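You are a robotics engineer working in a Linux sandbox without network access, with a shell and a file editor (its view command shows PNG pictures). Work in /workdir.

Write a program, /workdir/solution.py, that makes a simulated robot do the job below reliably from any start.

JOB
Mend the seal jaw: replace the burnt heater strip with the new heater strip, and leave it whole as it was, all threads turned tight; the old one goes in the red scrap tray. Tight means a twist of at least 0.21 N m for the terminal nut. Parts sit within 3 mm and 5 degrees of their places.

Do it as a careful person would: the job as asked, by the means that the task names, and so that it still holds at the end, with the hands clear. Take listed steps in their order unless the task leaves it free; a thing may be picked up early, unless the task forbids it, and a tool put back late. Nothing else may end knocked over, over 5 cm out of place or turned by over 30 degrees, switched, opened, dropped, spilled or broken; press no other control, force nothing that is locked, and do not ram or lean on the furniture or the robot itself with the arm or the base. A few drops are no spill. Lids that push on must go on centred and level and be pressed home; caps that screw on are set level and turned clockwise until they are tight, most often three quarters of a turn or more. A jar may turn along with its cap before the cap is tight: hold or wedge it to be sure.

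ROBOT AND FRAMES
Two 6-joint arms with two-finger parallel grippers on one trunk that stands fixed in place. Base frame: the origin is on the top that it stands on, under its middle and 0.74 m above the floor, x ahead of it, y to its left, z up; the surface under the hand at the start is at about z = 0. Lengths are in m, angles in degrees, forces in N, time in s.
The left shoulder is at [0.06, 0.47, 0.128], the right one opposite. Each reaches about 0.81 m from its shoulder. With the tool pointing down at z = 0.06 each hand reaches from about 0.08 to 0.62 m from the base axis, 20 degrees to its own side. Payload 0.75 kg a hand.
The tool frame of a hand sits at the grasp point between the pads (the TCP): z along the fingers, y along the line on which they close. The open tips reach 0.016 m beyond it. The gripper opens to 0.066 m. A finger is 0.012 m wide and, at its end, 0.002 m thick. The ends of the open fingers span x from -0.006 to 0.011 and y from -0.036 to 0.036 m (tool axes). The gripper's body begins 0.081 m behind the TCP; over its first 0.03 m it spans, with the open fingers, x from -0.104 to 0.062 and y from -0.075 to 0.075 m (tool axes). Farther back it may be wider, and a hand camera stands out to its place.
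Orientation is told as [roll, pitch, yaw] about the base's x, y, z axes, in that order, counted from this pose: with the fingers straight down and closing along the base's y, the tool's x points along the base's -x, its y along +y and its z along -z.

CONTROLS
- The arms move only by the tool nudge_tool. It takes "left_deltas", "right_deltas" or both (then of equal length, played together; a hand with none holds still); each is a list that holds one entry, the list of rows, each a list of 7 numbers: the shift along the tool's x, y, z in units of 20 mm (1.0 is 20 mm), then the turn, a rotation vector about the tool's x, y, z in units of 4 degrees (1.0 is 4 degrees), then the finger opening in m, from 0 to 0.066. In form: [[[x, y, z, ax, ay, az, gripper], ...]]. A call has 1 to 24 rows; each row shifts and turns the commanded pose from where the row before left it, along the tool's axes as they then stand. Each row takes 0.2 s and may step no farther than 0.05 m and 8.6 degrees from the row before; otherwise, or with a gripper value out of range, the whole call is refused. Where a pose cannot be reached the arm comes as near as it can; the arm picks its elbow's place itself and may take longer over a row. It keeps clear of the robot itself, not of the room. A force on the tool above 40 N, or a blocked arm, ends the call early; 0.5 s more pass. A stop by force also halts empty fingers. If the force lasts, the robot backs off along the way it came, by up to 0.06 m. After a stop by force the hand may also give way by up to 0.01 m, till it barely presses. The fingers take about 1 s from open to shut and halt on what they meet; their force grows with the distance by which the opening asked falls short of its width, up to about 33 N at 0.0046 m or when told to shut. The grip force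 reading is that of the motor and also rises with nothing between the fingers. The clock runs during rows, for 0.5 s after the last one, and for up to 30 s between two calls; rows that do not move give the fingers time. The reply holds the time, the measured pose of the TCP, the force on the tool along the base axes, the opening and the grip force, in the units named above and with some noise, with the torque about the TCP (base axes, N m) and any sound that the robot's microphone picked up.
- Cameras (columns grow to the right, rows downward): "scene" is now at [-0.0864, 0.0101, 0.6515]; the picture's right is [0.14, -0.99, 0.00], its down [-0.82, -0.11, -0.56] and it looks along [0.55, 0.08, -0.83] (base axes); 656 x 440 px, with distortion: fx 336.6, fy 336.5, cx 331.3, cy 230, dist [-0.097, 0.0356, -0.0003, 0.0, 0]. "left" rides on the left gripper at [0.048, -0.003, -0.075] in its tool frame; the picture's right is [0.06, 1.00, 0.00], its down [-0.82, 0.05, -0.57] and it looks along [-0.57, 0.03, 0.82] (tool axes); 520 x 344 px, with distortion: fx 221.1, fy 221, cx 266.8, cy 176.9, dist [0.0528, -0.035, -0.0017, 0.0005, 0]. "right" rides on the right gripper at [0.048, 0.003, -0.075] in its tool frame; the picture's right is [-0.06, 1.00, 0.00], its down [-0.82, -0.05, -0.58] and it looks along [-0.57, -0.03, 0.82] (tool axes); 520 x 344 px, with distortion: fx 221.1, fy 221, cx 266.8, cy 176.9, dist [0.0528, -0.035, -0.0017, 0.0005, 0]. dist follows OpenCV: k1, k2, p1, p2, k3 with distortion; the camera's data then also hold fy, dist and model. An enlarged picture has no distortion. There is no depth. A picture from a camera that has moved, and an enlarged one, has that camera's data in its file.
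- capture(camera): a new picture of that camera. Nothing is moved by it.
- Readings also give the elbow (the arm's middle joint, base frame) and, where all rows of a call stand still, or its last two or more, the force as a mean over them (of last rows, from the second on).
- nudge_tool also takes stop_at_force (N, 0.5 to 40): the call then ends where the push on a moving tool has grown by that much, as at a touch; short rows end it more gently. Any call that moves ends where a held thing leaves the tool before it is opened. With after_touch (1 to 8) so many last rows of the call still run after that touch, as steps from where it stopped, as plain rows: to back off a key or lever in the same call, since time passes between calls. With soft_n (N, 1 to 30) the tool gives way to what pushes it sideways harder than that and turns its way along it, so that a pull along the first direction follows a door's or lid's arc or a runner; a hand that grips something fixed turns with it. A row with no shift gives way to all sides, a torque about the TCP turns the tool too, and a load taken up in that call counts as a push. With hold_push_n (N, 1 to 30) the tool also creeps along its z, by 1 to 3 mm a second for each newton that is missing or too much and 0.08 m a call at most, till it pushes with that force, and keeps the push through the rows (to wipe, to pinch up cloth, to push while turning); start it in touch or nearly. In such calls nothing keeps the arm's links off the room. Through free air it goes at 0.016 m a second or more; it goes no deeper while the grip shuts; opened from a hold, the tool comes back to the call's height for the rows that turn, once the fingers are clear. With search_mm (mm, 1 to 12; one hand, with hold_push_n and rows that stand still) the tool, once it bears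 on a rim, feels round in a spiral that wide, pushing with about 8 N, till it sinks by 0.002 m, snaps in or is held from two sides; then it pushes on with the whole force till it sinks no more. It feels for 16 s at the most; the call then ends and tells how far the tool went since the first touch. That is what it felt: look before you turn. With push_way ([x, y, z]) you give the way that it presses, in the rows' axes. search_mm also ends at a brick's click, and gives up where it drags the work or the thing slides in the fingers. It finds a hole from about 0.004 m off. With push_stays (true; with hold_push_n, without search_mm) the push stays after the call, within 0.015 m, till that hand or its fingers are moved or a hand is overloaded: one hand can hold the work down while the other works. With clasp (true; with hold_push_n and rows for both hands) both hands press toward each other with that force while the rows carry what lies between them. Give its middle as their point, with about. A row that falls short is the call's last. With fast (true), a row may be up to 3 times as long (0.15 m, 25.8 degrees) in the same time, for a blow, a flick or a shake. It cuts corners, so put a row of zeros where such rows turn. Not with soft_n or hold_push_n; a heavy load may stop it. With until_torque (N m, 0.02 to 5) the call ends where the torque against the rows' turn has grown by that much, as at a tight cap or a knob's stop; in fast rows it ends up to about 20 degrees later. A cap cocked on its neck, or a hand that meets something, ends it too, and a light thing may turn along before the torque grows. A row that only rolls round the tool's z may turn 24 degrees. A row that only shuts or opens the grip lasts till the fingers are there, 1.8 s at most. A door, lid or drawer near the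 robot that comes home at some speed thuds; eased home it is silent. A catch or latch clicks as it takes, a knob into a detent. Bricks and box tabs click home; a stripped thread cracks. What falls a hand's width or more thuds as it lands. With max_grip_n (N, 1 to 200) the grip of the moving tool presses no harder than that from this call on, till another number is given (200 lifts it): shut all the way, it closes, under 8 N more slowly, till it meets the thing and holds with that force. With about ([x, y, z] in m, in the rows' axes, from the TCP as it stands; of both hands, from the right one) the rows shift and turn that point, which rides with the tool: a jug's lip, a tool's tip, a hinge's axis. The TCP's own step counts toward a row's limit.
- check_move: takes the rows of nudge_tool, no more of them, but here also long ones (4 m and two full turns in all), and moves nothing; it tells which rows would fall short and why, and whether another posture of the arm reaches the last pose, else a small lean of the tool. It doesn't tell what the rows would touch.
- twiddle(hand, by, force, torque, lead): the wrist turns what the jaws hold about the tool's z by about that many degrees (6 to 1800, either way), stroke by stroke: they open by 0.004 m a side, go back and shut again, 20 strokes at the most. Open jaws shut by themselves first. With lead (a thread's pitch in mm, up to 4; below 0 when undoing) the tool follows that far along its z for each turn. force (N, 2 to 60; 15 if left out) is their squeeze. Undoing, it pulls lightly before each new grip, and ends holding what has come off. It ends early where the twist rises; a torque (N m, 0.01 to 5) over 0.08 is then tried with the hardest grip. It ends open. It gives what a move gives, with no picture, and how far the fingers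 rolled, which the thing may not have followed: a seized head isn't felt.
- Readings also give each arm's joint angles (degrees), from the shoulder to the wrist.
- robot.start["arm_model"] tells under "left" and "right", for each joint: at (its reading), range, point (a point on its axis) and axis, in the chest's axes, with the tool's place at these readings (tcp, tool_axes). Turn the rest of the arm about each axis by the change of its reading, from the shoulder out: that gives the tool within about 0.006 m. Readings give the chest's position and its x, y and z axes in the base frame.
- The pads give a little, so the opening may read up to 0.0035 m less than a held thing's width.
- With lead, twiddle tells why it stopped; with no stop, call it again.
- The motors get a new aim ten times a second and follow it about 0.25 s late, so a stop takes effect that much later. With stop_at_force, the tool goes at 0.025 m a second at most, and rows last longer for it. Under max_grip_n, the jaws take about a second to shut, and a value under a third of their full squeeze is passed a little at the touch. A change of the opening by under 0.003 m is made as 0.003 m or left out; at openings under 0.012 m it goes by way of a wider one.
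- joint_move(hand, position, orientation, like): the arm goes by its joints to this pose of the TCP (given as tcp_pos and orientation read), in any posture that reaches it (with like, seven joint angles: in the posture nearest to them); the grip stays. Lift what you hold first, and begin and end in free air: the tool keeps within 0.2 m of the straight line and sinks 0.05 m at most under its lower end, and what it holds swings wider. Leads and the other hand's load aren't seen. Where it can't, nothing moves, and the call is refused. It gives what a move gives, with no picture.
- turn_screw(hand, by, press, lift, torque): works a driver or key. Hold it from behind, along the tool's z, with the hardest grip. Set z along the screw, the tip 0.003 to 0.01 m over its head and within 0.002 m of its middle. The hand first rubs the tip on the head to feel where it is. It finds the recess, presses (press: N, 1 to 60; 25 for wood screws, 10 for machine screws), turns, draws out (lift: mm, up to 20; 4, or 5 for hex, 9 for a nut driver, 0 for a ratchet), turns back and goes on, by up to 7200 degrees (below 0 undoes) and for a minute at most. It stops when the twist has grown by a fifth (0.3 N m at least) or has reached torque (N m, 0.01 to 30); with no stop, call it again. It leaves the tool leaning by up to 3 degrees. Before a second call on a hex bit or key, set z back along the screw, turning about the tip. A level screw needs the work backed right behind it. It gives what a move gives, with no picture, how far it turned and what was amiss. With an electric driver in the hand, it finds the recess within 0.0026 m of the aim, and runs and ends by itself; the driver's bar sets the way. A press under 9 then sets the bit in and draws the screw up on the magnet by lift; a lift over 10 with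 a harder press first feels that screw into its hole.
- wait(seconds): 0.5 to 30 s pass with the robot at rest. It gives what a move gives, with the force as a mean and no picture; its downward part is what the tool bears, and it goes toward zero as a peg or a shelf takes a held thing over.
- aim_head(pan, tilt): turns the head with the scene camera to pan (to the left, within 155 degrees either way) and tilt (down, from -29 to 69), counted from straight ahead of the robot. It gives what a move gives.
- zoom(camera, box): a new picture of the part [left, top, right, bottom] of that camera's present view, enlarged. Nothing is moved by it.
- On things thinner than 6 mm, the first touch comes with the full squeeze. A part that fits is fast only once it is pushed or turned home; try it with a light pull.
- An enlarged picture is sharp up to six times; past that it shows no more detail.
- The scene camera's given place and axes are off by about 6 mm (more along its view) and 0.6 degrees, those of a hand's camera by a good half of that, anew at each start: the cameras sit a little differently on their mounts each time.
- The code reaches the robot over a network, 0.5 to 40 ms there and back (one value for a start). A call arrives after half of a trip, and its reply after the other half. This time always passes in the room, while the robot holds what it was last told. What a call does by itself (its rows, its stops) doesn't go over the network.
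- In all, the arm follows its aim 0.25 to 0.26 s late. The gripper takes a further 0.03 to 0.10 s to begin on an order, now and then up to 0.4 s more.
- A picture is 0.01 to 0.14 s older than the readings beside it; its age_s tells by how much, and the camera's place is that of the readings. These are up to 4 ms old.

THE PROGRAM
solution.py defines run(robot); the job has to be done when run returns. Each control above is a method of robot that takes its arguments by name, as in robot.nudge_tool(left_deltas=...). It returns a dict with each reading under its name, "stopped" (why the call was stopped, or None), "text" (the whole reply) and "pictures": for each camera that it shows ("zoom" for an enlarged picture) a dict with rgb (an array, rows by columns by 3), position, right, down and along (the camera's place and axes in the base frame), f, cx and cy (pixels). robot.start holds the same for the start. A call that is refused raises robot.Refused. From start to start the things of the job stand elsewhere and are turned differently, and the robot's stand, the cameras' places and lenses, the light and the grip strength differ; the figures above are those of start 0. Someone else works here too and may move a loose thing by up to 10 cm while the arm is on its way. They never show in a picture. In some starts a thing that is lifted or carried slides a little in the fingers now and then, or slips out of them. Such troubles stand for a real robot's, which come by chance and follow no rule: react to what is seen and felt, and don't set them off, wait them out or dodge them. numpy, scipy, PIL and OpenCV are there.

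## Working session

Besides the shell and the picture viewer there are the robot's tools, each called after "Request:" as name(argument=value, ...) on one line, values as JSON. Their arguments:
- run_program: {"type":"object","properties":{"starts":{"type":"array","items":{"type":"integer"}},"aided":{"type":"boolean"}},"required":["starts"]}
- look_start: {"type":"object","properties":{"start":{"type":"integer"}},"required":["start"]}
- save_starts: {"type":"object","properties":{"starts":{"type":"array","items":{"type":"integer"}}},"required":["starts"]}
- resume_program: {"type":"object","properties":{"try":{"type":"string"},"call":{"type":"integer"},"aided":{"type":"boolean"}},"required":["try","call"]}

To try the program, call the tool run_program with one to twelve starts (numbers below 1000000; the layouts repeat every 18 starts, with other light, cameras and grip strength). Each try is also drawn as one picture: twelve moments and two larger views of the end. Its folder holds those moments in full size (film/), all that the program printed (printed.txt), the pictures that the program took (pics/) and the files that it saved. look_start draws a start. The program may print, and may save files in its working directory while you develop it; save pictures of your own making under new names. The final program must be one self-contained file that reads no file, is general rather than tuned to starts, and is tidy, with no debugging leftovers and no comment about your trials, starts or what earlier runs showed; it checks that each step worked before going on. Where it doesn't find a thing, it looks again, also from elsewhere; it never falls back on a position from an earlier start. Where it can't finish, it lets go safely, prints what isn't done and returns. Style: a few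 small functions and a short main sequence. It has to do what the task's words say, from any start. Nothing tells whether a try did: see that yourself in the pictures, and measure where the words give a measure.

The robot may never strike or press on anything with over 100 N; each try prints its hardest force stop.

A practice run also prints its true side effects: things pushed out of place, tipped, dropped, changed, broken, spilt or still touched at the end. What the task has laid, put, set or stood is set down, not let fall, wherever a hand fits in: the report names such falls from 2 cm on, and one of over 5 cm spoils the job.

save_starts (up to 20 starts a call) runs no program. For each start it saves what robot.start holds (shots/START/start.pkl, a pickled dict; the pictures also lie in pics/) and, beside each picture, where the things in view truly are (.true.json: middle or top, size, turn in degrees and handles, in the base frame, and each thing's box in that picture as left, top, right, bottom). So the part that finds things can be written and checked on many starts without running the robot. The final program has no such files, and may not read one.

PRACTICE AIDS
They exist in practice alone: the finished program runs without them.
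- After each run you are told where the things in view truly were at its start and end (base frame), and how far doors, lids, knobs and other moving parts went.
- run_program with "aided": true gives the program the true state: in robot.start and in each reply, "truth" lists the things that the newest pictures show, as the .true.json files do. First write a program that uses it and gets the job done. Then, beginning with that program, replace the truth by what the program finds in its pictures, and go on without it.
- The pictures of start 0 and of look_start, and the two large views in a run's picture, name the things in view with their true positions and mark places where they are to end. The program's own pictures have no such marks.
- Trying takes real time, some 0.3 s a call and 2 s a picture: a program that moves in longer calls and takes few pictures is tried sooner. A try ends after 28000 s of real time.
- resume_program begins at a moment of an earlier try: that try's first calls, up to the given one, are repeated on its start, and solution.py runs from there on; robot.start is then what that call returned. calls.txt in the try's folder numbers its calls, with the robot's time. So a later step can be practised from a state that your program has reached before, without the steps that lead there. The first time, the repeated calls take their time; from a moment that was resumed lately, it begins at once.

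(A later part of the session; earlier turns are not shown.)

```bash
cd /workdir; sed -n 480,954p dev/job.py; cat dev/main.py dev/e36.py
```

```text
    whole = arm.send(back[-3::-1], **options)
    nut.turn(gap(start, arm.tool)[5])
    arm.held[2, 3] = (inv(arm.tool) @ nut.place)[2, 3]
    note("stroke", round(nut.undone), round(arm.opening, 1), gap(nut.place, arm.tool)[:3], arm.reply[arm.side + "_wrist_torque"][2])
    return whole


def unscrew(arm, nut):
    """Turns the nut off its stud and keeps hold of it."""
    if arm.sign > 0:
        arm.send(rolled(arm.sent, STROKE))
    for _ in range(360 * (TURNS + 3) // STROKE):
        if not stroke(arm, nut, 1):
            break
        if nut.undone > 360 * (TURNS - 0.4) and not holds(arm):
            nut.undone, nut.seated = 360 * TURNS, False
            arm.move(raised(arm.tool, 10), free=False)
            if arm.sign > 0:
                arm.send(rolled(arm.sent, -STROKE))
            return
    raise Trouble(f"the {nut.name} does not come off")


def twist(arm):
    """Turns the hand a little clockwise and returns the torque against that."""
    arm.send([arm.sent @ pose(turn=(0, 0, 4))] * 3)
    return arm.reply[arm.side + "_wrist_torque"][2]


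def tighten(arm, nut, goal):
    """Turns the nut in small steps with the hardest grip until it is tight or the pads slip on it.

    Returns the greatest torque beyond the wrist's friction.
    """
    arm.send([nut.width + 12])
    arm.settle(goal)
    friction, most = max(twist(arm), 0.03), 0
    arm.send([0], max_grip_n=200)
    for _ in range(30):
        torque = twist(arm) - friction
        most = max(most, torque)
        nut.turn(-4)
        note("twist", friction, arm.reply[arm.side + "_wrist_torque"][2], arm.q[5], arm.opening)
        if most > TIGHT or torque < most - 0.15:
            break
    return most


def screw_on(arm, nut, goal):
    """Starts the held nut on its thread, runs it down and tightens it."""
    for _ in range(3):
        arm.settle(raised(goal, 7), 0.6)
        feel_down(arm, goal)
        arm.send(rolled(arm.sent, -STROKE))
        if holds(arm):
            break
        arm.send(rolled(arm.sent, STROKE))
    else:
        raise Trouble(f"the {nut.name} does not take its thread")
    nut.seated, nut.place = True, goal @ arm.held
    nut.turn(-STROKE)
    for _ in range(360 * (TURNS + 2) // STROKE):
        if nut.undone < 60 or not stroke(arm, nut, -1, until_torque=0.15):
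            goal = nut.place @ inv(arm.held)
            torque = tighten(arm, nut, goal)
            if torque > 0.8 * TIGHT:
                nut.fast = nut.undone < 300
                print(f"{nut.name}: {torque:.2f} N m")
                return
            arm.send([nut.width + 12])
            arm.settle(goal @ pose(turn=(0, 0, STROKE)))
    raise Trouble(f"the {nut.name} does not get tight")


# ---------------------------------------------------------------- taking and setting down

def approach(bench, arm, part, grip):
    """Brings the open fingers round the part, looking at it on the way; at a strip they go down till they touch."""
    part.place, thin = facing(arm, part, part.place), part.span(grip) == 14
    hover(bench, arm, part.place @ raised(grip, 45), part.span(grip) + 16)
    for height, slack in ((16, 7), (3 * thin, 1)):
        if not (see_on_jaw(bench, arm, part) if bench.on_jaw(part.place) else see_loose(bench, arm, part, slack)):
            arm.doubt = arm.doubt + DOUBT * (0.5 if part.seated else 0.1)
            part.place = part.place if part.seated else None
            raise Trouble(f"the {part.name} is not where it was")
        arm.grip = part.span(grip) + np.clip(12 + 2 * clearance(bench, part, arm, grip), 6, 16)
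        arm.move(part.place @ raised(grip, height))
    arm.settle(part.place @ raised(grip, height))
    for push in (3, 5, 7) if thin else ():
        arm.move(raised(part.place @ grip, -1.5), free=False, push=push)
        note("touch", arm.reply[arm.side + "_ft_force"], gap(part.place @ grip, arm.tool))
        arm.send([arm.aim(arm.q)] * 2)
        note("  eased", gap(part.place @ grip, arm.tool))
        if gap(part.place @ grip, arm.tool)[2] < 2.2:
            break


def ends(arm):
    """The heights of the held part's two ends."""
    return carry(arm.tool @ arm.held, [(0, -STUD, 0), (0, STUD, 0)])[:, 2]


def draw_off(bench, arm):
    """Raises a long part along the studs in short steps, keeping it level and easing toward an end that drags."""
    held, hole = arm.held, pose((0, STUD * np.sign(-np.diff(ends(arm))[0]), 5))
    start, ease, pull = flat(arm.tool @ held @ hole) @ inv(hole), 0, 2
    for _ in range(14):
        pivot = turn_of(inv(held) @ arm.held)[0]
        goal = start @ pose((0, ease, min(ends(arm).max(), CARRY) + 6 - start[2, 3]), (-pivot, 0, 0))
        short = arm.move(goal @ inv(held), step=4, free=False, push=-pull)[2]
        see_held(bench, arm)
        note("   draw", ends(arm), round(pivot, 1), ease, gap(goal @ inv(held), arm.tool), pull)
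        if ends(arm).min() > TIP + 1:
            return
        ease = np.clip(ease - 1.2 * np.clip(np.fix(np.diff(ends(arm))[0] / 4.5), -1, 1), -3, 3)
        pull = np.clip(pull + 0.25 * short, 1, 6)


def lift(bench, arm):
    """Lifts the gripped part to a safe height; lets go of it if it is stuck."""
    part = arm.load
    if not part.round and part.shape is not COVER and bench.on_jaw(arm.tool @ arm.held):
        draw_off(bench, arm)
    miss = arm.move(raised(arm.tool, max(min(safe_height(arm) - arm.tool[2, 3], 90), 1)), step=12, free=False)
    note("lift", miss, arm.opening)
    if miss[2] > 12 or ends(arm).min() < TIP - 4 * part.round:
        release(arm, None)
        raise Trouble(f"the {part.name} is stuck")


def take(bench, arm, part, grip):
    """Grips the part, frees it from the jaw if it is there, and lifts it."""
    approach(bench, arm, part, grip)
    arm.load, part.fast, part.fallen, part.searches = part, False, False, 0
    arm.held = pose((inv(arm.tool) @ part.place @ grip)[:3, 3] * (1, 0, 1)) @ inv(grip)
    if part.seated and part.shape is NUT:
        unscrew(arm, part)
    else:
        part.seated = False
        t0 = arm.tool
        arm.send([0], max_grip_n=200)
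        note("shut", part.name, arm.opening, arm.held[:3, 3], gap(t0, arm.tool)[:3])
        if arm.opening > part.span(grip) + 4:
            release(arm, None)
            raise Trouble(f"something wider than the {part.name} came between the fingers")
    lift(bench, arm)


def rake(bench, part):
    """Draws a part that lies too near the robot away from it with the fingertips."""
    arm = bench.arms[int(part.place[1, 3] < 0)]
    place = facing(arm, part, flat(raised(part.place, -part.place[2, 3])))
    edge, lack = edge_points(part.shape)[:, 0].min(), 12 - arm.room(place[:3, 3] + (0, 0, 216))
    for lean in range(8, 41, 4):
        behind, ahead = (pose((edge + x, 0, 0), (0, a, 0)) @ hand_pose((0, 0, 16), 0) for x, a in ((-22, lean), (lack, 8)))
        if arm.room(carry(place @ behind, WRIST)) > 10 and min(clearance(bench, part, arm, T) for T in (behind, ahead)) > 5:
            hover(bench, arm, raised(place @ behind, 30), 12 if part.round else 66)
            arm.move(place @ behind, place @ ahead, raised(place @ ahead, 40), step=8, free=False)
            note("raked", lean, lack, truth(part.name.split()[-1]))
            return


def hover_over(bench, part):
    """Brings an upright hand, set to close across it, over a fallen part; returns the arm and its yaw, or None."""
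    middle = part.footing()
    wrist = middle[:3, 3] + (0, 0, 230)
    arm = max(bench.arms, key=lambda arm: arm.room(wrist))
    if arm.room(wrist) > 25:
        yaw = (yaw_of(middle) - 30 * arm.sign + 90) % 180 - 90 - 60 * arm.sign
        hover(bench, arm, hand_pose(middle[:3, 3] + (0, 0, 2 * part.half + 45), yaw), 66)
        return arm, yaw


def examine(bench, arm, part):
    """Looks how a fallen part lies, rolled over or propped on something; tells whether it was seen.

    A bush can be toppled either way, so the one with more room counts as the clearer.
    """
    middle, others, ways = part.footing(), bench.shapes(part), []
    views = arm.pictures(*marks(part, middle))
    rolls = (90, -90) if part.round else range(-150, 181, 30) if part.shape is COVER else range(-90, 91, 30)
    for roll, play in [(0, 0)] + [(roll, 1 - 0.9 * part.round) for roll in rolls]:
        T, pivot = middle @ raised(lying(part.shape, roll), 3 * play), raised(middle, part.half / 2)
        doubt = spread(7, 7, 3 + play, 1.5 + 2 * play, 1.5 + 10 * play, 5)
        x, share, _ = arm.match(views, [(part.shape, T)], others, pivot, doubt)
        room = min(norm(points_of(others) - carry(T, (0, 0, -part.half)), axis=1).min(), 15)
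        x = x * (1, 1, play, play, play, 1)
        ways.append((share - 0.08 * play + 0.003 * room * part.round, pivot @ pose(x[:3], x[3:]) @ inv(pivot) @ T))
    share, place = max(ways, key=lambda way: way[0])
    note("examined", part.name, np.array([w[0] for w in ways]), place[:3, 3], turn_of(inv(flat(place)) @ place), truth(part.name.split()[-1]))
    part.place, part.fallen = place if share > SEEN - 0.08 else part.place, False
    return share > SEEN - 0.08


def topple(bench, arm, yaw, part):
    """Tips a part that lies on its side over onto its underside, wiping up its upper face with a finger's pad.

    The frame is touched only above its slot, in which a finger would catch; the cover has to roll farther.
    """
    if not see_loose(bench, arm, part, 3):
        return
    middle, size = part.footing(), 2 * part.half
    face = carry(inv(middle) @ part.place, edge_points(part.shape))[:, 0].max()
    low = size - 6 if part.shape is FRAME else 6 if part.shape is COVER else 0.4 * size
    path = [(face + 5, size + 10), (face + 5, low - 0.1 * size), (face, low),
            (face - 0.4 * size, min(low + 0.5 * size, 0.9 * size)), (-size / 2, size)]
    arm.grip = size + 16
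    path = [hand_pose(carry(middle, (x - arm.grip / 2, 0, z + 16)), yaw) for x, z in path]
    arm.move(*path[:2])
    arm.settle(path[1])
    arm.move(*path[2:], raised(path[-1], 40), step=3, free=False)
    note("toppled", truth(part.name.split()[-1]))
    part.place = None


def pluck(bench, part):
    """Pinches a tipped part by its upper edge, the cover by a flange, and stands it on a free spot."""
    x, z, rolls = (13.2, 4.9, (-90, 90, 180)) if part.shape is COVER else (part.half - 9, part.height / 2, (-90, 90))
    edges = [part.place @ pose((side * x, 0, z), (0, roll, 0)) @ pose((0, 0, -3)) for side, roll in product((-1, 1), rolls)]
    edge = max(edges, key=lambda T: T[2, 3] + 30 * T[2, 2])
    aim = edge if choose_grip(bench, part, edge) else flat(edge)
    arm, grip = way_to(bench, part, aim)
    pinch = inv(facing(arm, part, edge)) @ facing(arm, part, part.place)
    aim, grip = facing(arm, part, aim), raised(grip, 16 - part.hold)
    spot = facing(arm, part, free_spot(bench, part, (arm, raised(grip, 30))))
    hover(bench, arm, aim @ raised(grip, 35), 36 if bench.on_jaw(part.place) else 22)
    arm.move(aim @ grip)
    arm.load, arm.held, part.searches = part, inv(grip) @ pinch, 0
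    arm.send([0], max_grip_n=200)
    note("pluck", arm.opening, turn_of(aim), truth(part.name.split()[-1]))
    lay_down(bench, arm, spot @ raised(pinch, -points_of([(part.shape, pinch)])[:, 2].min()))


def set_upright(bench, part):
    """Sees how a fallen part lies and, if it is tipped, topples it; a long one is first taken to where there is room."""
    for plucked in (False, True):
        if not bench.on_jaw(part.place):
            over = hover_over(bench, part)
            if not over and part.tipped:
                rake(bench, part)
                raise Trouble(f"the {part.name} lay on its side near the robot")
            if over and not examine(bench, over[0], part):
                if part.searches > 2:
                    stamp(bench.clutter, part.shape, part.place, margin=10)
                part.place = None
                raise Trouble(f"the {part.name} is not where it seemed to be")
        if not part.tipped:
            return
        near = (abs(carry(inv(part.footing()), points_of(bench.shapes(part)))) < (60, 110, 200)).all(1).any()
        if part.round or plucked or not near:
            topple(bench, *over, part)
            raise Trouble(f"the {part.name} lay on its side")
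        pluck(bench, part)


def bring_near(bench, part, target):
    """The arm and grip that take the part to the target; where there are none, it is first laid elsewhere."""
    if part.tipped or part.fallen:
        set_upright(bench, part)
    way = choose_grip(bench, part, part.place, target)
    if way and clearance(bench, part, *way) > 2:
        return way
    first, way = odd_grip(bench, part), way_to(bench, part, target)
    if not first:
        rake(bench, part)
        raise Trouble(f"the {part.name} lay out of the fingers' reach")
    note("hand over", part.name, first[0].side, first[1][:3, 3], turn_of(first[1] @ DOWN), clearance(bench, part, *first))
    place = free_spot(bench, part, first, way)
    take(bench, first[0], part, first[1])
    lay_down(bench, first[0], place)
    return way


def fetch(bench, part, target):
    """Takes the part with an arm that can bring it to the target; returns that arm."""
    found = part.place is not None or recover(bench, part)
    part.searches += 1
    if not found:
        raise Trouble(f"the {part.name} is lost")
    arm, grip = bring_near(bench, part, target)
    note("fetch", part.name, arm.side, turn_of(grip @ DOWN))
    take(bench, arm, part, grip)
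    return arm


def release(arm, place):
    """Opens the fingers and rises clear of the part."""
    part, arm.load = arm.load, None
    part.place = place
    arm.send([part.span(inv(arm.held)) + 16])
    arm.move(raised(arm.tool, 36))


def lay_down(bench, arm, place=None):
    """Sets the held part down at a place, or else on a free spot."""
    part = arm.load
    place = facing(arm, part, free_spot(bench, part, (arm, inv(arm.held))) if place is None else place)
    travel(arm, raised(place @ inv(arm.held), 25))
    see_held(bench, arm)
    miss = arm.move(raised(place @ inv(arm.held), -1.5), step=8, free=False, push=1.5)
    note("down", part.name, place[:3, 3], yaw_of(place), miss, arm.opening, arm.reply[arm.side + "_ft_force"])
    if miss[2] < -6.5:
        stamp(bench.clutter, part.shape, place)
        raise Trouble(f"something lies where the {part.name} was to go")
    release(arm, place)
    if not part.tipped and not see_loose(bench, arm, part, 2):
        part.place = None
        raise Trouble(f"the {part.name} is not seen where it was laid")


def feel_down(arm, goal):
    """Lowers the held part to a hand pose; where it rests on a rim, pushes, then lets the robot feel for the hole."""
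    if arm.move(raised(goal, -1.5), step=3, free=False)[2] < -3:
        note("   straight", gap(goal, arm.tool))
        arm.move(goal, free=False, push=3)
    note("   feel", gap(goal, arm.tool))
    if arm.tool[2, 3] - goal[2, 3] > 1.5 and arm.load.shape is not COVER:
        if arm.send([arm.sent], hold_push_n=6, search_mm=5):
            arm.regain()
        note("   search", gap(goal, arm.tool))
    return arm.tool[2, 3] - goal[2, 3] < 1.5


def line_up(bench, arm):
    """Brings the held part over its seat and looks at both; returns the seat as the hand faces it."""
    part = arm.load
    seat = facing(arm, part, bench.seat(part))
    arm.error, arm.doubt = arm.lessons.get(part.seat[1, 3], (arm.error, arm.doubt))
    travel(arm, raised(seat @ inv(arm.held), CARRY - seat[2, 3]))
    if part.shape is NUT and arm.sign > 0:
        arm.send(rolled(arm.sent, STROKE))
        seat = seat @ pose(turn=(0, 0, STROKE))
    if not see_held(bench, arm):
        raise Trouble(f"the {part.name} is not seen in the fingers")
    if part.shape is COVER:
        arm.move(raised(seat @ inv(arm.held), part.rim + 8))
    if not see_jaw(bench, arm, part) and part.seat[1, 3] not in arm.lessons:
        raise Trouble("the jaw is not seen")
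    note("held", arm.held[:3, 3], turn_of(arm.held @ DOWN))
    return seat


def lower(bench, arm, seat):
    """Lowers the held part past the rim and then home; tells whether it went there and stayed level."""
    part, goal = arm.load, seat @ inv(arm.held)
    arm.settle(raised(goal, part.rim + 4), 0.6)
    note("above", gap(raised(goal, part.rim + 4), arm.tool))
    for height in (part.rim - 5, 1):
        if not feel_down(arm, raised(goal, height)):
            return False
        if not part.round and see_held(bench, arm) and np.ptp(ends(arm)) > 6:
            note("   hung", ends(arm))
            return False
    return True


def fit_on(bench, arm):
    """Puts the held part on its seat and checks it there."""
    part, seat = arm.load, line_up(bench, arm)
    if part.shape is NUT:
        screw_on(arm, part, seat @ inv(arm.held))
        return release(arm, part.place)
    for again in (True, True, False):
        if lower(bench, arm, seat):
            break
        lift(bench, arm)
        if not again:
            bench.stack[0].fast &= part.shape is not FRAME
            raise Trouble(f"the {part.name} does not go down on its seat")
        seat = line_up(bench, arm)
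    release(arm, seat)
    part.seated = part.shape is not COVER
    if not see_on_jaw(bench, arm, part):
        part.seated, part.place = False, None
        raise Trouble(f"the {part.name} is not seen on its seat")
    note("seated", gap(seat, part.place))
    part.seated, part.fast = True, (abs(gap(seat, part.place)[:2]) < (0.9, 1.2)).all()


# ---------------------------------------------------------------- the steps of the job

def prepare(bench):
    for arm in bench.arms:
        arm.regain()
        withdraw(arm)
        for lower in (0, 60, 50):
            arm.move(raised(arm.tool, -lower))
            if arm.calibrate():
                break


def lay_ready(bench, part):
    if part.place is not None:
        bring_near(bench, part, bench.seat(part))


def take_off(bench, part):
    lay_down(bench, fetch(bench, part, bench.seat(part)))


def scrap(bench, part):
    bed = raised(bench.tray.place, 4)
    if part.place is None or (abs(carry(inv(bed) @ part.place, edge_points(part.shape))).max(0) > (51, 136, 14)).any():
        arm = fetch(bench, part, bed)
        travel(arm, raised(facing(arm, part, bed) @ inv(arm.held), 70))
        if not see_loose(bench, arm, bench.tray, 7):
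            raise Trouble("the scrap tray is not where it was")
        lay_down(bench, arm, raised(bench.tray.place, 4))


def look_over(bench):
    survey(bench)
    scrap(bench, bench.burnt)


def put_on(bench, part):
    if part.shape is FRAME and not bench.stack[0].fast and not bench.on_jaw(part.place):
        put_on(bench, bench.stack[0])
    for _ in range(3):
        if not part.fast:
            fit_on(bench, fetch(bench, part, bench.seat(part)))
    if part.shape is NUT and not part.fast:
        raise Trouble(f"the {part.name} binds before it is down")


def put_away(bench, arm):
    """Lays the held part on a free spot; if that fails, lowers it until it rests and lets go."""
    for _ in range(3):
        with suppress(Trouble):
            lift(bench, arm)
            lay_down(bench, arm)
        if not arm.load:
            return
    for _ in range(30):
        if arm.move(raised(arm.tool, -5), free=False)[2] < -4:
            break
    release(arm, None)


def clear_hands(bench):
    """Lays down whatever is held, and takes the open hands out of the way."""
    for arm in bench.arms:
        if arm.load and arm.load.seated:
            release(arm, arm.load.place)
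        elif arm.load:
            put_away(bench, arm)
        if arm.grip < 1:
            arm.send([min(arm.opening + 16, 66)])
        withdraw(arm)


def persist(bench, step, *part):
    """Does a step; after a mishap it clears the hands, looks round and tries again."""
    for attempt in range(8):
        try:
            if attempt:
                clear_hands(bench)
                survey(bench)
            step(bench, *part)
            checkpoint(bench, step.__name__ + " " + "".join(p.name for p in part))
            return True
        except (Trouble, bench.robot.Refused) as trouble:
            note("TROUBLE", SPY.calls, trouble)
            print(f"Mishap: {trouble}.")
    return False


def steps(bench):
    """What is to be done, in order: words, step and the part it concerns."""
    return [("check the hands' cameras", prepare), ("find the things", survey),
            ("bring the new strip within reach", lay_ready, bench.new),
            *[(f"take off the {bench.stack[k].name}", take_off, bench.stack[k]) for k in (5, 3, 4, 2, 1, 0)],
            ("put the burnt strip in the scrap tray", scrap, bench.burnt),
            *[(f"put on the {part.name}", put_on, part) for part in [bench.new] + bench.stack],
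            ("check that the burnt strip is still in the tray", look_over)]


def run(robot):
    robot = SPY.setup(robot)
    bench = Bench(robot)
    to_do = steps(bench)
    while to_do and persist(bench, *to_do[0][1:]):
        to_do.pop(0)
    persist(bench, clear_hands)
    print("Not done: " + "; ".join(step[0] for step in to_do) if to_do else "The seal jaw is mended.")
    DEBUG_END()
CASES=[(422,1000,[],'new strip',(338,-129,0,13),(300,-140,88),'put_on',['burnt strip']),(339.4,1007,['burnt strip'],'cover',(305,-102,0,-7),(255,-100,88),'take_off',[])]
def run(robot):
    _,k,seated,PART,at,LAST,STEP,tray=min(CASES,key=lambda c:abs(c[0]-robot.start['time']))
    robot=SPY.setup(robot); bench=cold(robot,k,seated); T=bench.T; part=T[PART]
    try:
        find_jaw(bench); view=overview(bench,0); part.place=pose(at[:3],(0,0,at[3]))
        for t in bench.things:
            if t.name in tray: t.place=raised(bench.tray.place,4)
            elif not t.seated and t is not part: spot(bench,view,t)
            if t.width and t is not bench.new and not t.seated: t.last_held=pose()
        map_clutter(bench,view)
        part.place,part.seated,part.last_held,part.searches=None,False,pose(LAST),0
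        checkpoint(bench,'cold x')
        survey(bench); print(persist(bench,globals()[STEP],part))
    finally: show()
```

```bash
cd /workdir; cat dev/arm.py dev/parts.py dev/geo.py
```

```text
# ---------------------------------------------------------------- an arm with its camera

DOWN = pose(turn=(0, 180, 0))
JOINTS, WRIST = [0, 1, 3, 4, 5, 6], (0, 0, -200)
DOUBT = spread(0.8, 0.7, 0.7, 2, 2, 3, 0.5, 0.5, 9, 9, 3, 1.2, 1.2, 0.6)


def rolled(T, by):
    """Hand poses from T on that turn the last joint, counterclockwise as seen from above, and pause."""
    n = int(abs(by) / 23.9) + 1
    return [T @ pose(turn=(0, 0, -by * min(k / n, 1))) for k in range(n + 2)]


class Trouble(Exception):
    """A step did not work."""


class Arm:
    """Moves in spite of joint friction, and learns from sightings how far its readings are off."""

    def __init__(self, robot, side):
        self.robot, self.side, self.sign = robot, side, 1 if side == "left" else -1
        model, chest = robot.start["arm_model"][side], np.array(robot.start["chest position"])
        self.rest, self.range = np.array(model["at"])[JOINTS], np.array(model["range"])[JOINTS]
        self.axes = unit(np.array(model["axis"])[JOINTS])
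        self.points = (np.array(model["point"])[JOINTS] + chest) * 1000
        self.zero = pose((np.array(model["tcp"]) + chest) * 1000)
        self.zero[:3, :3] = Rotation.from_matrix(np.array(model["tool_axes"]).T).as_matrix()
        self.lag = np.array([[-0.12, -2.0, -0.8, 0.0, -0.1, -0.18], [0.12, -0.4, 0.0, 0.28, 0.25, 0.18]])
        self.error, self.doubt, self.offset, self.lessons = np.zeros(14), DOUBT, np.zeros(3), {}
        self.note(robot.start)
        self.sent, self.grip = self.read, 66.0
        self.load, self.held = None, None
        self.lens = View(robot.start["pictures"][side])
        self.mount = inv(self.read) @ self.lens.told

    def chain(self, q):
        """The tool's pose at these joint angles, its Jacobian, and the weight on shoulder and elbow."""
        T, axes, points = np.eye(4), [], []
        for axis, point, angle in zip(self.axes, self.points, q - self.rest):
            axes.append(T[:3, :3] @ axis)
            points.append(carry(T, point))
            T = T @ pose(point, axis * angle) @ pose(-point)
        T = T @ self.zero
        J = np.c_[np.cross(axes, T[:3, 3] - points) * np.pi / 180, axes].T
        return T, J, J[2, 1:3] / 8

    def true(self, q):
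        """The tool's true pose at these readings, and how it depends on the errors.

        The errors are six joint offsets, two sags, a shift of the arm's foot and one of its tool.
        """
        load = self.chain(q)[2]
        T, J, _ = self.chain(q + self.error[:6] + np.r_[0, self.error[6:8] * load, 0, 0, 0])
        T = pose(self.error[8:11]) @ T @ pose(self.error[11:])
        return T, np.c_[J, J[:, 1:3] * load, np.eye(6, 3), np.eye(6, 3) @ T[:3, :3]]

    def solve(self, goal, q, model):
        """The joint angles near q at which the model gives this pose; None if there are none."""
        for _ in range(25):
            T, J = model(q)[:2]
            step = np.linalg.lstsq(J[:, :6], gap(T, goal), rcond=1e-6)[0]
            q = q + step * min(1, 15 / (abs(step).max() + 1e-9))
            if abs(step).max() < 0.005:
                return q
        return None

    def room(self, wrist):
        """The margin with which the wrist can be at these points: not stretched, folded or swung toward the mast."""
        out = wrist - self.offset - self.points[1]
        swing = out @ (0.975, 0.22 * self.sign, 0)
        return np.min([594 - norm(out, axis=-1), norm(out[..., :2], axis=-1) - 178, swing - 6], axis=0)

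    @property
    def tool(self):
        return self.true(self.q)[0]

    def note(self, reply):
        self.reply, self.opening = reply, reply[self.side + "_opening"] * 1000
        turn = Rotation.from_euler("xyz", reply[self.side + "_orientation"], degrees=True)
        self.read = pose(np.array(reply[self.side + "_tcp_pos"]) * 1000, turn.as_rotvec(degrees=True)) @ DOWN
        q = np.array(reply[self.side + "_joint angles"])[JOINTS]
        exact = self.solve(self.read, q, self.chain)
        self.q = q if exact is None else exact

    def send(self, aims, **options):
        """Commands poses and finger openings, one a row; tells whether all rows ran."""
        for k in range(0, len(aims), 24):
            rows = []
            for aim in aims[k:k + 24]:
                aim, self.grip = (self.sent, aim) if np.isscalar(aim) else (aim, self.grip)
                step, self.sent = inv(self.sent) @ aim, aim
                rows.append(np.r_[step[:3, 3] / 20, turn_of(step) / 4, self.grip / 1000].round(7).tolist())
            self.note(self.robot.nudge_tool(**{self.side + "_deltas": [rows]}, **options))
            stopped = self.reply["stopped"] or "out of reach" in self.reply["text"]
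            if stopped:
                DEBUG_STOP(self)
                self.regain()
            if self.load:
                self.load.last_held = self.tool @ self.held
            if self.load and self.grip == 0 and self.opening < 0.7 * self.load.span(inv(self.held)) and not self.load.tipped:
                part, self.load = self.load, None
                part.place, part.seated = None, False
                raise Trouble(f"the {part.name} is not in the fingers")
            if stopped:
                return False
        return True

    def aim(self, q, way=0.0):
        """The pose to command so that the joints, moving that way (-1 to 1 each), come to rest at q."""
        lag = self.lag * [1, 0.3 + 0.7 * abs(self.chain(q)[2][0]), 1, 1, 1, 1]
        return self.chain(q + lag.mean(0) + way * (lag[1] - lag[0]) / 2)[0]

    def regain(self):
        """After a move that the robot ended by itself, takes up a known pose, if need be farther from the trunk."""
        for away in (0, 20, 40):
            self.sent = shifted(self.aim(self.q), (away, 0, away))
            angles = Rotation.from_matrix((self.sent @ DOWN)[:3, :3]).as_euler("xyz", degrees=True)
            try:
                return self.note(self.robot.joint_move(hand=self.side, position=(self.sent[:3, 3] / 1000).tolist(),
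                                                       orientation=angles.tolist(), like=self.reply[self.side + "_joint angles"]))
            except self.robot.Refused:
                note("regain refused", away)
                self.sent = self.read

    def line(self, start, goal, step, ease):
        """Poses along a straight line, turning the way that keeps the last joint in its range."""
        shift = goal[:3, 3] - start[:3, 3]
        yaw = np.diff([(yaw_of(T) + 60 * self.sign + 180) % 360 for T in (start, goal)])[0]
        lean = gap(pose(turn=(0, 0, yaw)) @ start, goal)[3:]
        n = int(max(norm(shift) / step, (abs(yaw) + norm(lean)) / 6.5)) + 1
        parts = list(np.arange(1, n) / n) + [1 - 0.3 / n] * ease + [1]
        self.drift(norm(shift) / 100 + abs(yaw) / 90)
        return [shifted(shifted(start, np.r_[shift, 0, 0, yaw] * k), np.r_[0, 0, 0, lean] * k) for k in parts]

    def move(self, *goals, step=30, free=True, push=0):
        """Goes straight through true poses, each joint told to lead by its friction; returns what is missing."""
        q, aims = self.q, []
        bend = np.r_[0, -0.105 * push * self.chain(q)[2], 0, 0, 0]
        for start, goal in zip((self.tool,) + goals, goals):
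            first = q
            for via in self.line(start, goal, step, goal is goals[-1]):
                before, q = q, self.solve(via, q, self.true)
                if q is None:
                    raise Trouble("a place is out of reach")
                way = np.tanh((q - before) / (norm(q - before) + 1e-9) * norm(q - first) / 0.06)
                aims.append(self.aim(q + bend, way))
        if not self.send(aims + aims[-1:] + [self.aim(q + bend)]):
            raise Trouble(f"the {self.side} arm was stopped on its way")
        if free:
            short = 0.25 * np.clip(q - self.q, -0.6, 0.6) * (abs(way) > 0.8)
            self.lag = self.lag + short * np.where([way < 0, way > 0], 1, 0.4)
        return gap(self.tool, goals[-1])

    def drift(self, amount):
        """The errors are less well known after the posture has changed."""
        self.doubt = self.doubt + spread(*[0.2] * 6, *[0] * 5, 0.3, 0.3, 0.1) * amount

    def settle(self, goal, within=0.7):
        for _ in range(4):
            miss = gap(self.tool, goal)
            if norm(miss[:2]) < within and abs(miss[2]) < 1.5 * within and norm(miss[3:]) < within:
                break
            self.move(goal)

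    def picture(self, box=None):
        reply = self.robot.zoom(camera=self.side, box=box) if box else self.robot.capture(camera=self.side)
        return View(next(iter(reply["pictures"].values())))

    def pictures(self, *points):
        """The hand camera's whole view, and enlarged ones round those of the points that it shows."""
        views, size = [self.picture()], np.array(self.lens.rgb.shape[1::-1])
        for point in carry(inv(self.tool @ self.mount), points):
            if self.lens.shows(point, 12):
                half = np.clip(45 * self.lens.f[0] / norm(point), 45, 110) * np.array([1.2, 0.8])
                middle = np.clip(self.lens.pixels(point), half, size - half)
                views.append(self.picture(np.r_[middle - half, middle + half].astype(int).tolist()))
        return views

    def calibrate(self):
        """Finds where the camera sits on the hand from where it sees the fingertips."""
        views = [self.picture(), self.picture([150, 90, 380, 242])]
        hand = inv(self.mount)
        x, share, _ = fit(views, [(fingers(self.opening, "finger"), hand)], [], hand, spread(3, 3, 3, 0.3, 0.3, 0.3))
        note("calibrate", self.side, x, share)
        if share > 0.7:
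            self.mount = inv(hand @ pose(x[:3], x[3:]))
        return share > 0.7

    def match(self, views, sought, others, pivot, doubt):
        """Fits things, given in the base frame, to pictures of the hand's camera."""
        to_camera = inv(self.tool @ self.mount)
        others = others + [(fingers(self.opening), self.tool)]
        seen = [[(shape, to_camera @ T) for shape, T in group] for group in (sought, others)]
        x, share, left = fit(views, *seen, to_camera @ pivot, doubt)
        DEBUG(self, "fit", views, seen, to_camera @ pivot, x, share, left)
        return x, share, left

    def sight(self, views, sought, others, near, loose=np.zeros((6, 6)), least=SEEN):
        """Corrects the arm's errors by a look at things whose own place has the doubt loose.

        Returns the motion that corrects their place, or None if they are not seen there.
        """
        tool, H = self.true(self.q)
        H = np.block([[np.eye(3), np.cross(near - tool[:3, 3], np.eye(3)).T * -np.pi / 180],
                      [np.zeros((3, 3)), np.eye(3)]]) @ -H
        doubt = H @ self.doubt @ H.T + loose + spread(0.2, 0.2, 0.3, 0.3, 0.3, 0.1)
        x, share, left = self.match(views, sought, others, pose(near), doubt)
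        if share < least:
            return None
        gain, own = self.doubt @ H.T @ inv(doubt), loose @ inv(doubt) @ x
        self.error = self.error + gain @ x
        self.doubt = self.doubt - gain @ (doubt - left) @ gain.T
        self.offset = carry(self.tool, WRIST) - carry(self.read, WRIST)
        return pose(near + own[:3], own[3:]) @ pose(-near)

def fingers(opening, paint="unknown"):
    tip = [(x, y, 16) for x in (-1, 9) for y in (0, 1.4)] + [(x, y, -30) for x in (-17.7, 18.5) for y in (4.7, 21)]
    root = [(x, y, z) for x, z in ((-20, -22), (22, -22), (-30, -60), (26, -60)) for y in (4, 60)]
    if paint == "unknown":
        tip = [(x + np.sign(x - 4), y + (1 if y in (1.4, 21) else -0.7), z + 1) for x, y, z in tip]
    return [Solid([(x, side * (opening / 2 + y), z) for x, y, z in corners], colour)
            for side in (-1, 1) for corners, colour in ((tip, paint), (root, "unknown"))]


def strip(middle, ends, underside):
    return [box(7, 86, (underside, 3.7), middle)] + [solid for y in (-100, 100) for solid in (
        box(11, (y - 14, y + 14), (0, 10), ends), disc(3.6, (9, 10.02), "hole", y))]


BASE = [box(35, 135, (0, 5.7), "plate"), box(11.9, 157, (0, 6), "plate"),
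        box(23, 125, (5.7, 31.6), "body"), box(22, 124, (31.6, 36), "rubber")]
BASE += [solid for y in (-1, 1) for solid in (disc(4.7, (6, 9), "steel", 147 * y), disc(3, (36, 72.6), "steel", 100 * y))]
STRIP, BURNT = strip("mica", "brass", 3), strip("soot", "tarnish", 0)
COVER = [box(17.93, 83.7, (0, 9.8), "cloth"), box(9.9, 83.6, (9.8, 20.7), "cloth"), box(11.2, 82, (9, 9.9), "unknown")]
FRAME = [box(x, 85, (0, 8), "frame") for x in ((-22, -11), (11, 22))]
FRAME += [solid for y in (-1, 1) for solid in (
    box(22, (85 * y, 122 * y), (0, 8), "frame"), disc(3.8, (7, 8.02), "shade", 100 * y))]
BUSH = [disc(9, (0, 12), "ceramic"), disc(3.6, (-0.02, 12.02), "hole")]
BUSH_FROM_AFAR = [disc(9, (0, 11.9), "dim"), disc(9, (11.8, 12), "ceramic"), BUSH[1]]
NUT = [disc(8.7, (0, 5), "brass"), disc(15, (5, 15), "brass"), disc(3.3, (14, 15.02), "hole")]
TRAY = [box(53, 138, (0, 4), "tray")] + [box(x, 138, (0, 30), "tray") for x in ((-53, -50), (50, 53))]
TRAY += [box(53, y, (0, 30), "tray") for y in ((-138, -135), (135, 138))]
from contextlib import suppress
from itertools import product

import cv2
import numpy as np
from scipy.spatial import ConvexHull
from scipy.spatial.transform import Rotation

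inv, norm = np.linalg.inv, np.linalg.norm

# ---------------------------------------------------------------- poses (4 x 4, in mm)


def pose(at=(0, 0, 0), turn=(0, 0, 0)):
    """The pose with this origin and this rotation vector (degrees)."""
    T = np.eye(4)
    T[:3, :3] = Rotation.from_rotvec(np.array(turn, float), degrees=True).as_matrix()
    T[:3, 3] = at
    return T


def turn_of(T):
    return Rotation.from_matrix(T[:3, :3]).as_rotvec(degrees=True)


def yaw_of(T):
    return np.degrees(np.arctan2(-T[0, 1], T[1, 1]))


def carry(T, points):
    return np.asarray(points) @ T[:3, :3].T + T[:3, 3]


def unit(v):
    return v / (np.linalg.norm(v, axis=-1, keepdims=True) + 1e-12)


def gap(A, B):
    """Shift and turn, in base axes, that take pose A to pose B."""
    return np.r_[B[:3, 3] - A[:3, 3], turn_of(B @ inv(A))]


def shifted(T, by):
    """Pose T shifted in base axes and, with six numbers, turned about its own origin."""
    return pose(T[:3, 3] + by[:3], by[3:] if len(by) > 3 else (0, 0, 0)) @ pose(-T[:3, 3]) @ T


def raised(T, by):
    return pose((0, 0, by)) @ T


def flat(T):
    return pose(T[:3, 3], (0, 0, yaw_of(T)))


def spread(*sigmas):
    return np.diag(np.array(sigmas, float) ** 2)
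```

```bash
cd /workdir; for d in runs/05[0-9]_* runs/06[0-9]_*; do f=$d/printed.txt; [ -f $f ] || continue; if grep -q "Mishap\|Not done" $f; then echo "$(basename $d): $(grep -h 'Mishap' $f | sed 's/Mishap: the //; s/ is not in the fingers/ SLIP/' | head -4 | tr '\n' ' ' | cut -c1-170) => $(grep -h 'Not done\|mended' $f | cut -c1-30)"; fi; done; ls runs | awk -F_ '{print $1}' | uniq -c | tail -18 | tr '\n' ' '; python3 - <<'E'
import pickle,glob
s=pickle.load(open(sorted(glob.glob('/workdir/shots/*/start.pkl'))[0],'rb'))
print(s['arm_model']['left']['range'])
E
```

```text
051_start144: new strip or its goal is out of reach. new strip or its goal is out of reach. new strip or its goal is out of reach. new strip or its goal is out of reach.  => Not done: bring the new strip 
051_start145: left nut SLIP. right bush SLIP. frame SLIP. cover SLIP.  => Not done: put on the left bush
051_start146: left bush SLIP. right nut SLIP. frame SLIP. left bush lay on its side.  => Not done: put on the right nut
051_start147: left bush SLIP. new strip SLIP. new strip SLIP. new strip SLIP.  => Not done: put on the new strip
051_start158: left bush SLIP. frame SLIP. cover SLIP. frame SLIP.  => Not done: put on the right bus
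051_start160: left nut SLIP. right nut SLIP. cover SLIP. burnt strip is not where it was.  => Not done: put the burnt strip 
053_start144: right bush is not seen in the fingers. right bush is not seen in the fingers. right bush is not seen in the fingers. right bush is not seen in the fingers.  => Not done: put on the right bus
053_start162: new strip is not where it was. new strip is not where it was. new strip is not where it was. new strip is not where it was.  => Not done: put on the new strip
054_start144: right arm was stopped on its way.  => The seal jaw is mended.
054_start162: right arm was stopped on its way.  => The seal jaw is mended.
054_start180: new strip SLIP. cover SLIP. cover is not where it was. cover is lost.  => Not done: put on the cover; pu
054_start198: left nut SLIP.  => The seal jaw is mended.
054_start216: right nut is not where it was.  => The seal jaw is mended.
054_start234: right nut is not where it was.  => The seal jaw is mended.
057_start246: right nut SLIP. left nut is not where it was. hand cannot turn round the left nut. right arm was stopped on its way.  => Not done: put on the left nut;
057_start247: left nut is not where it was.  => The seal jaw is mended.
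057_start249: frame does not go down on its seat. frame SLIP. frame SLIP.  => The seal jaw is mended.
057_start250: burnt strip SLIP.  => The seal jaw is mended.
057_start253: burnt strip SLIP.  => The seal jaw is mended.
057_start254: cover is not where it was.  => The seal jaw is mended.
057_start255: frame SLIP. frame is lost. frame is lost. frame is lost.  => Not done: take off the frame; 
057_start257: left nut is not where it was.  => The seal jaw is mended.
058_start255: frame is not seen where it was laid. frame lay on its side. frame is lost. right arm was stopped on its way.  => 
059_start255: frame lay on its side. frame lay on its side. frame is lost. frame is not where it was.  => 
060_start255: frame lay on its side.  => 
061_start255: frame is not seen where it was laid. frame lay on its side.  => 
062_start260: frame SLIP. new strip SLIP. new strip does not go down on its seat.  => The seal jaw is mended.
062_start261: left nut SLIP. left arm was stopped on its way. frame SLIP. frame is lost.  => Not done: take off the cover; 
062_start262: burnt strip SLIP. cover SLIP.  => The seal jaw is mended.
062_start263: frame SLIP. burnt strip SLIP. burnt strip SLIP. cover does not go down on its seat.  => The seal jaw is mended.
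062_start264: new strip SLIP. left nut is not where it was.  => The seal jaw is mended.
062_start265: frame SLIP. frame is lost. frame is lost. frame lay on its side.  => Not done: take off the frame; 
062_start266: burnt strip SLIP. new strip SLIP. new strip SLIP. new strip is lost.  => Not done: put on the new strip
062_start267: cover SLIP. frame SLIP. frame is not where it was. frame is not where it was.  => Not done: put on the frame; pu
065_start1000: new strip SLIP. new strip is lost. new strip lay out of the fingers' reach. new strip lay out of the fingers' reach.  => Not done: put on the new strip
065_start1001: cover SLIP.  => The seal jaw is mended.
065_start1002: burnt strip SLIP.  => The seal jaw is mended.
065_start1004: frame SLIP.  => The seal jaw is mended.
065_start1006: right nut is not where it was.  => The seal jaw is mended.
065_start1007: cover SLIP. cover is lost. cover lay on its side. cover lay on its side.  => Not done: take off the cover; 
065_start1009: new strip is not where it was.  => The seal jaw is mended.
065_start1011: left nut is not where it was.  => The seal jaw is mended.
067_start1007: cover is lost. right arm was stopped on its way. right arm was stopped on its way. right arm was stopped on its way.  => 
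      1 049       1 050       6 051       1 052       2 053       6 054       1 055       1 056      12 057       1 058       1 059       1 060       1 061       8 062       1 063       1 064      12 065       1 067 [[-175.0, 175.0], [-104.0, 70.0], [0.0, 0.0], [2.0, 178.0], [-175.0, 175.0], [-105.0, 126.0], [-175.0, 175.0]]
```

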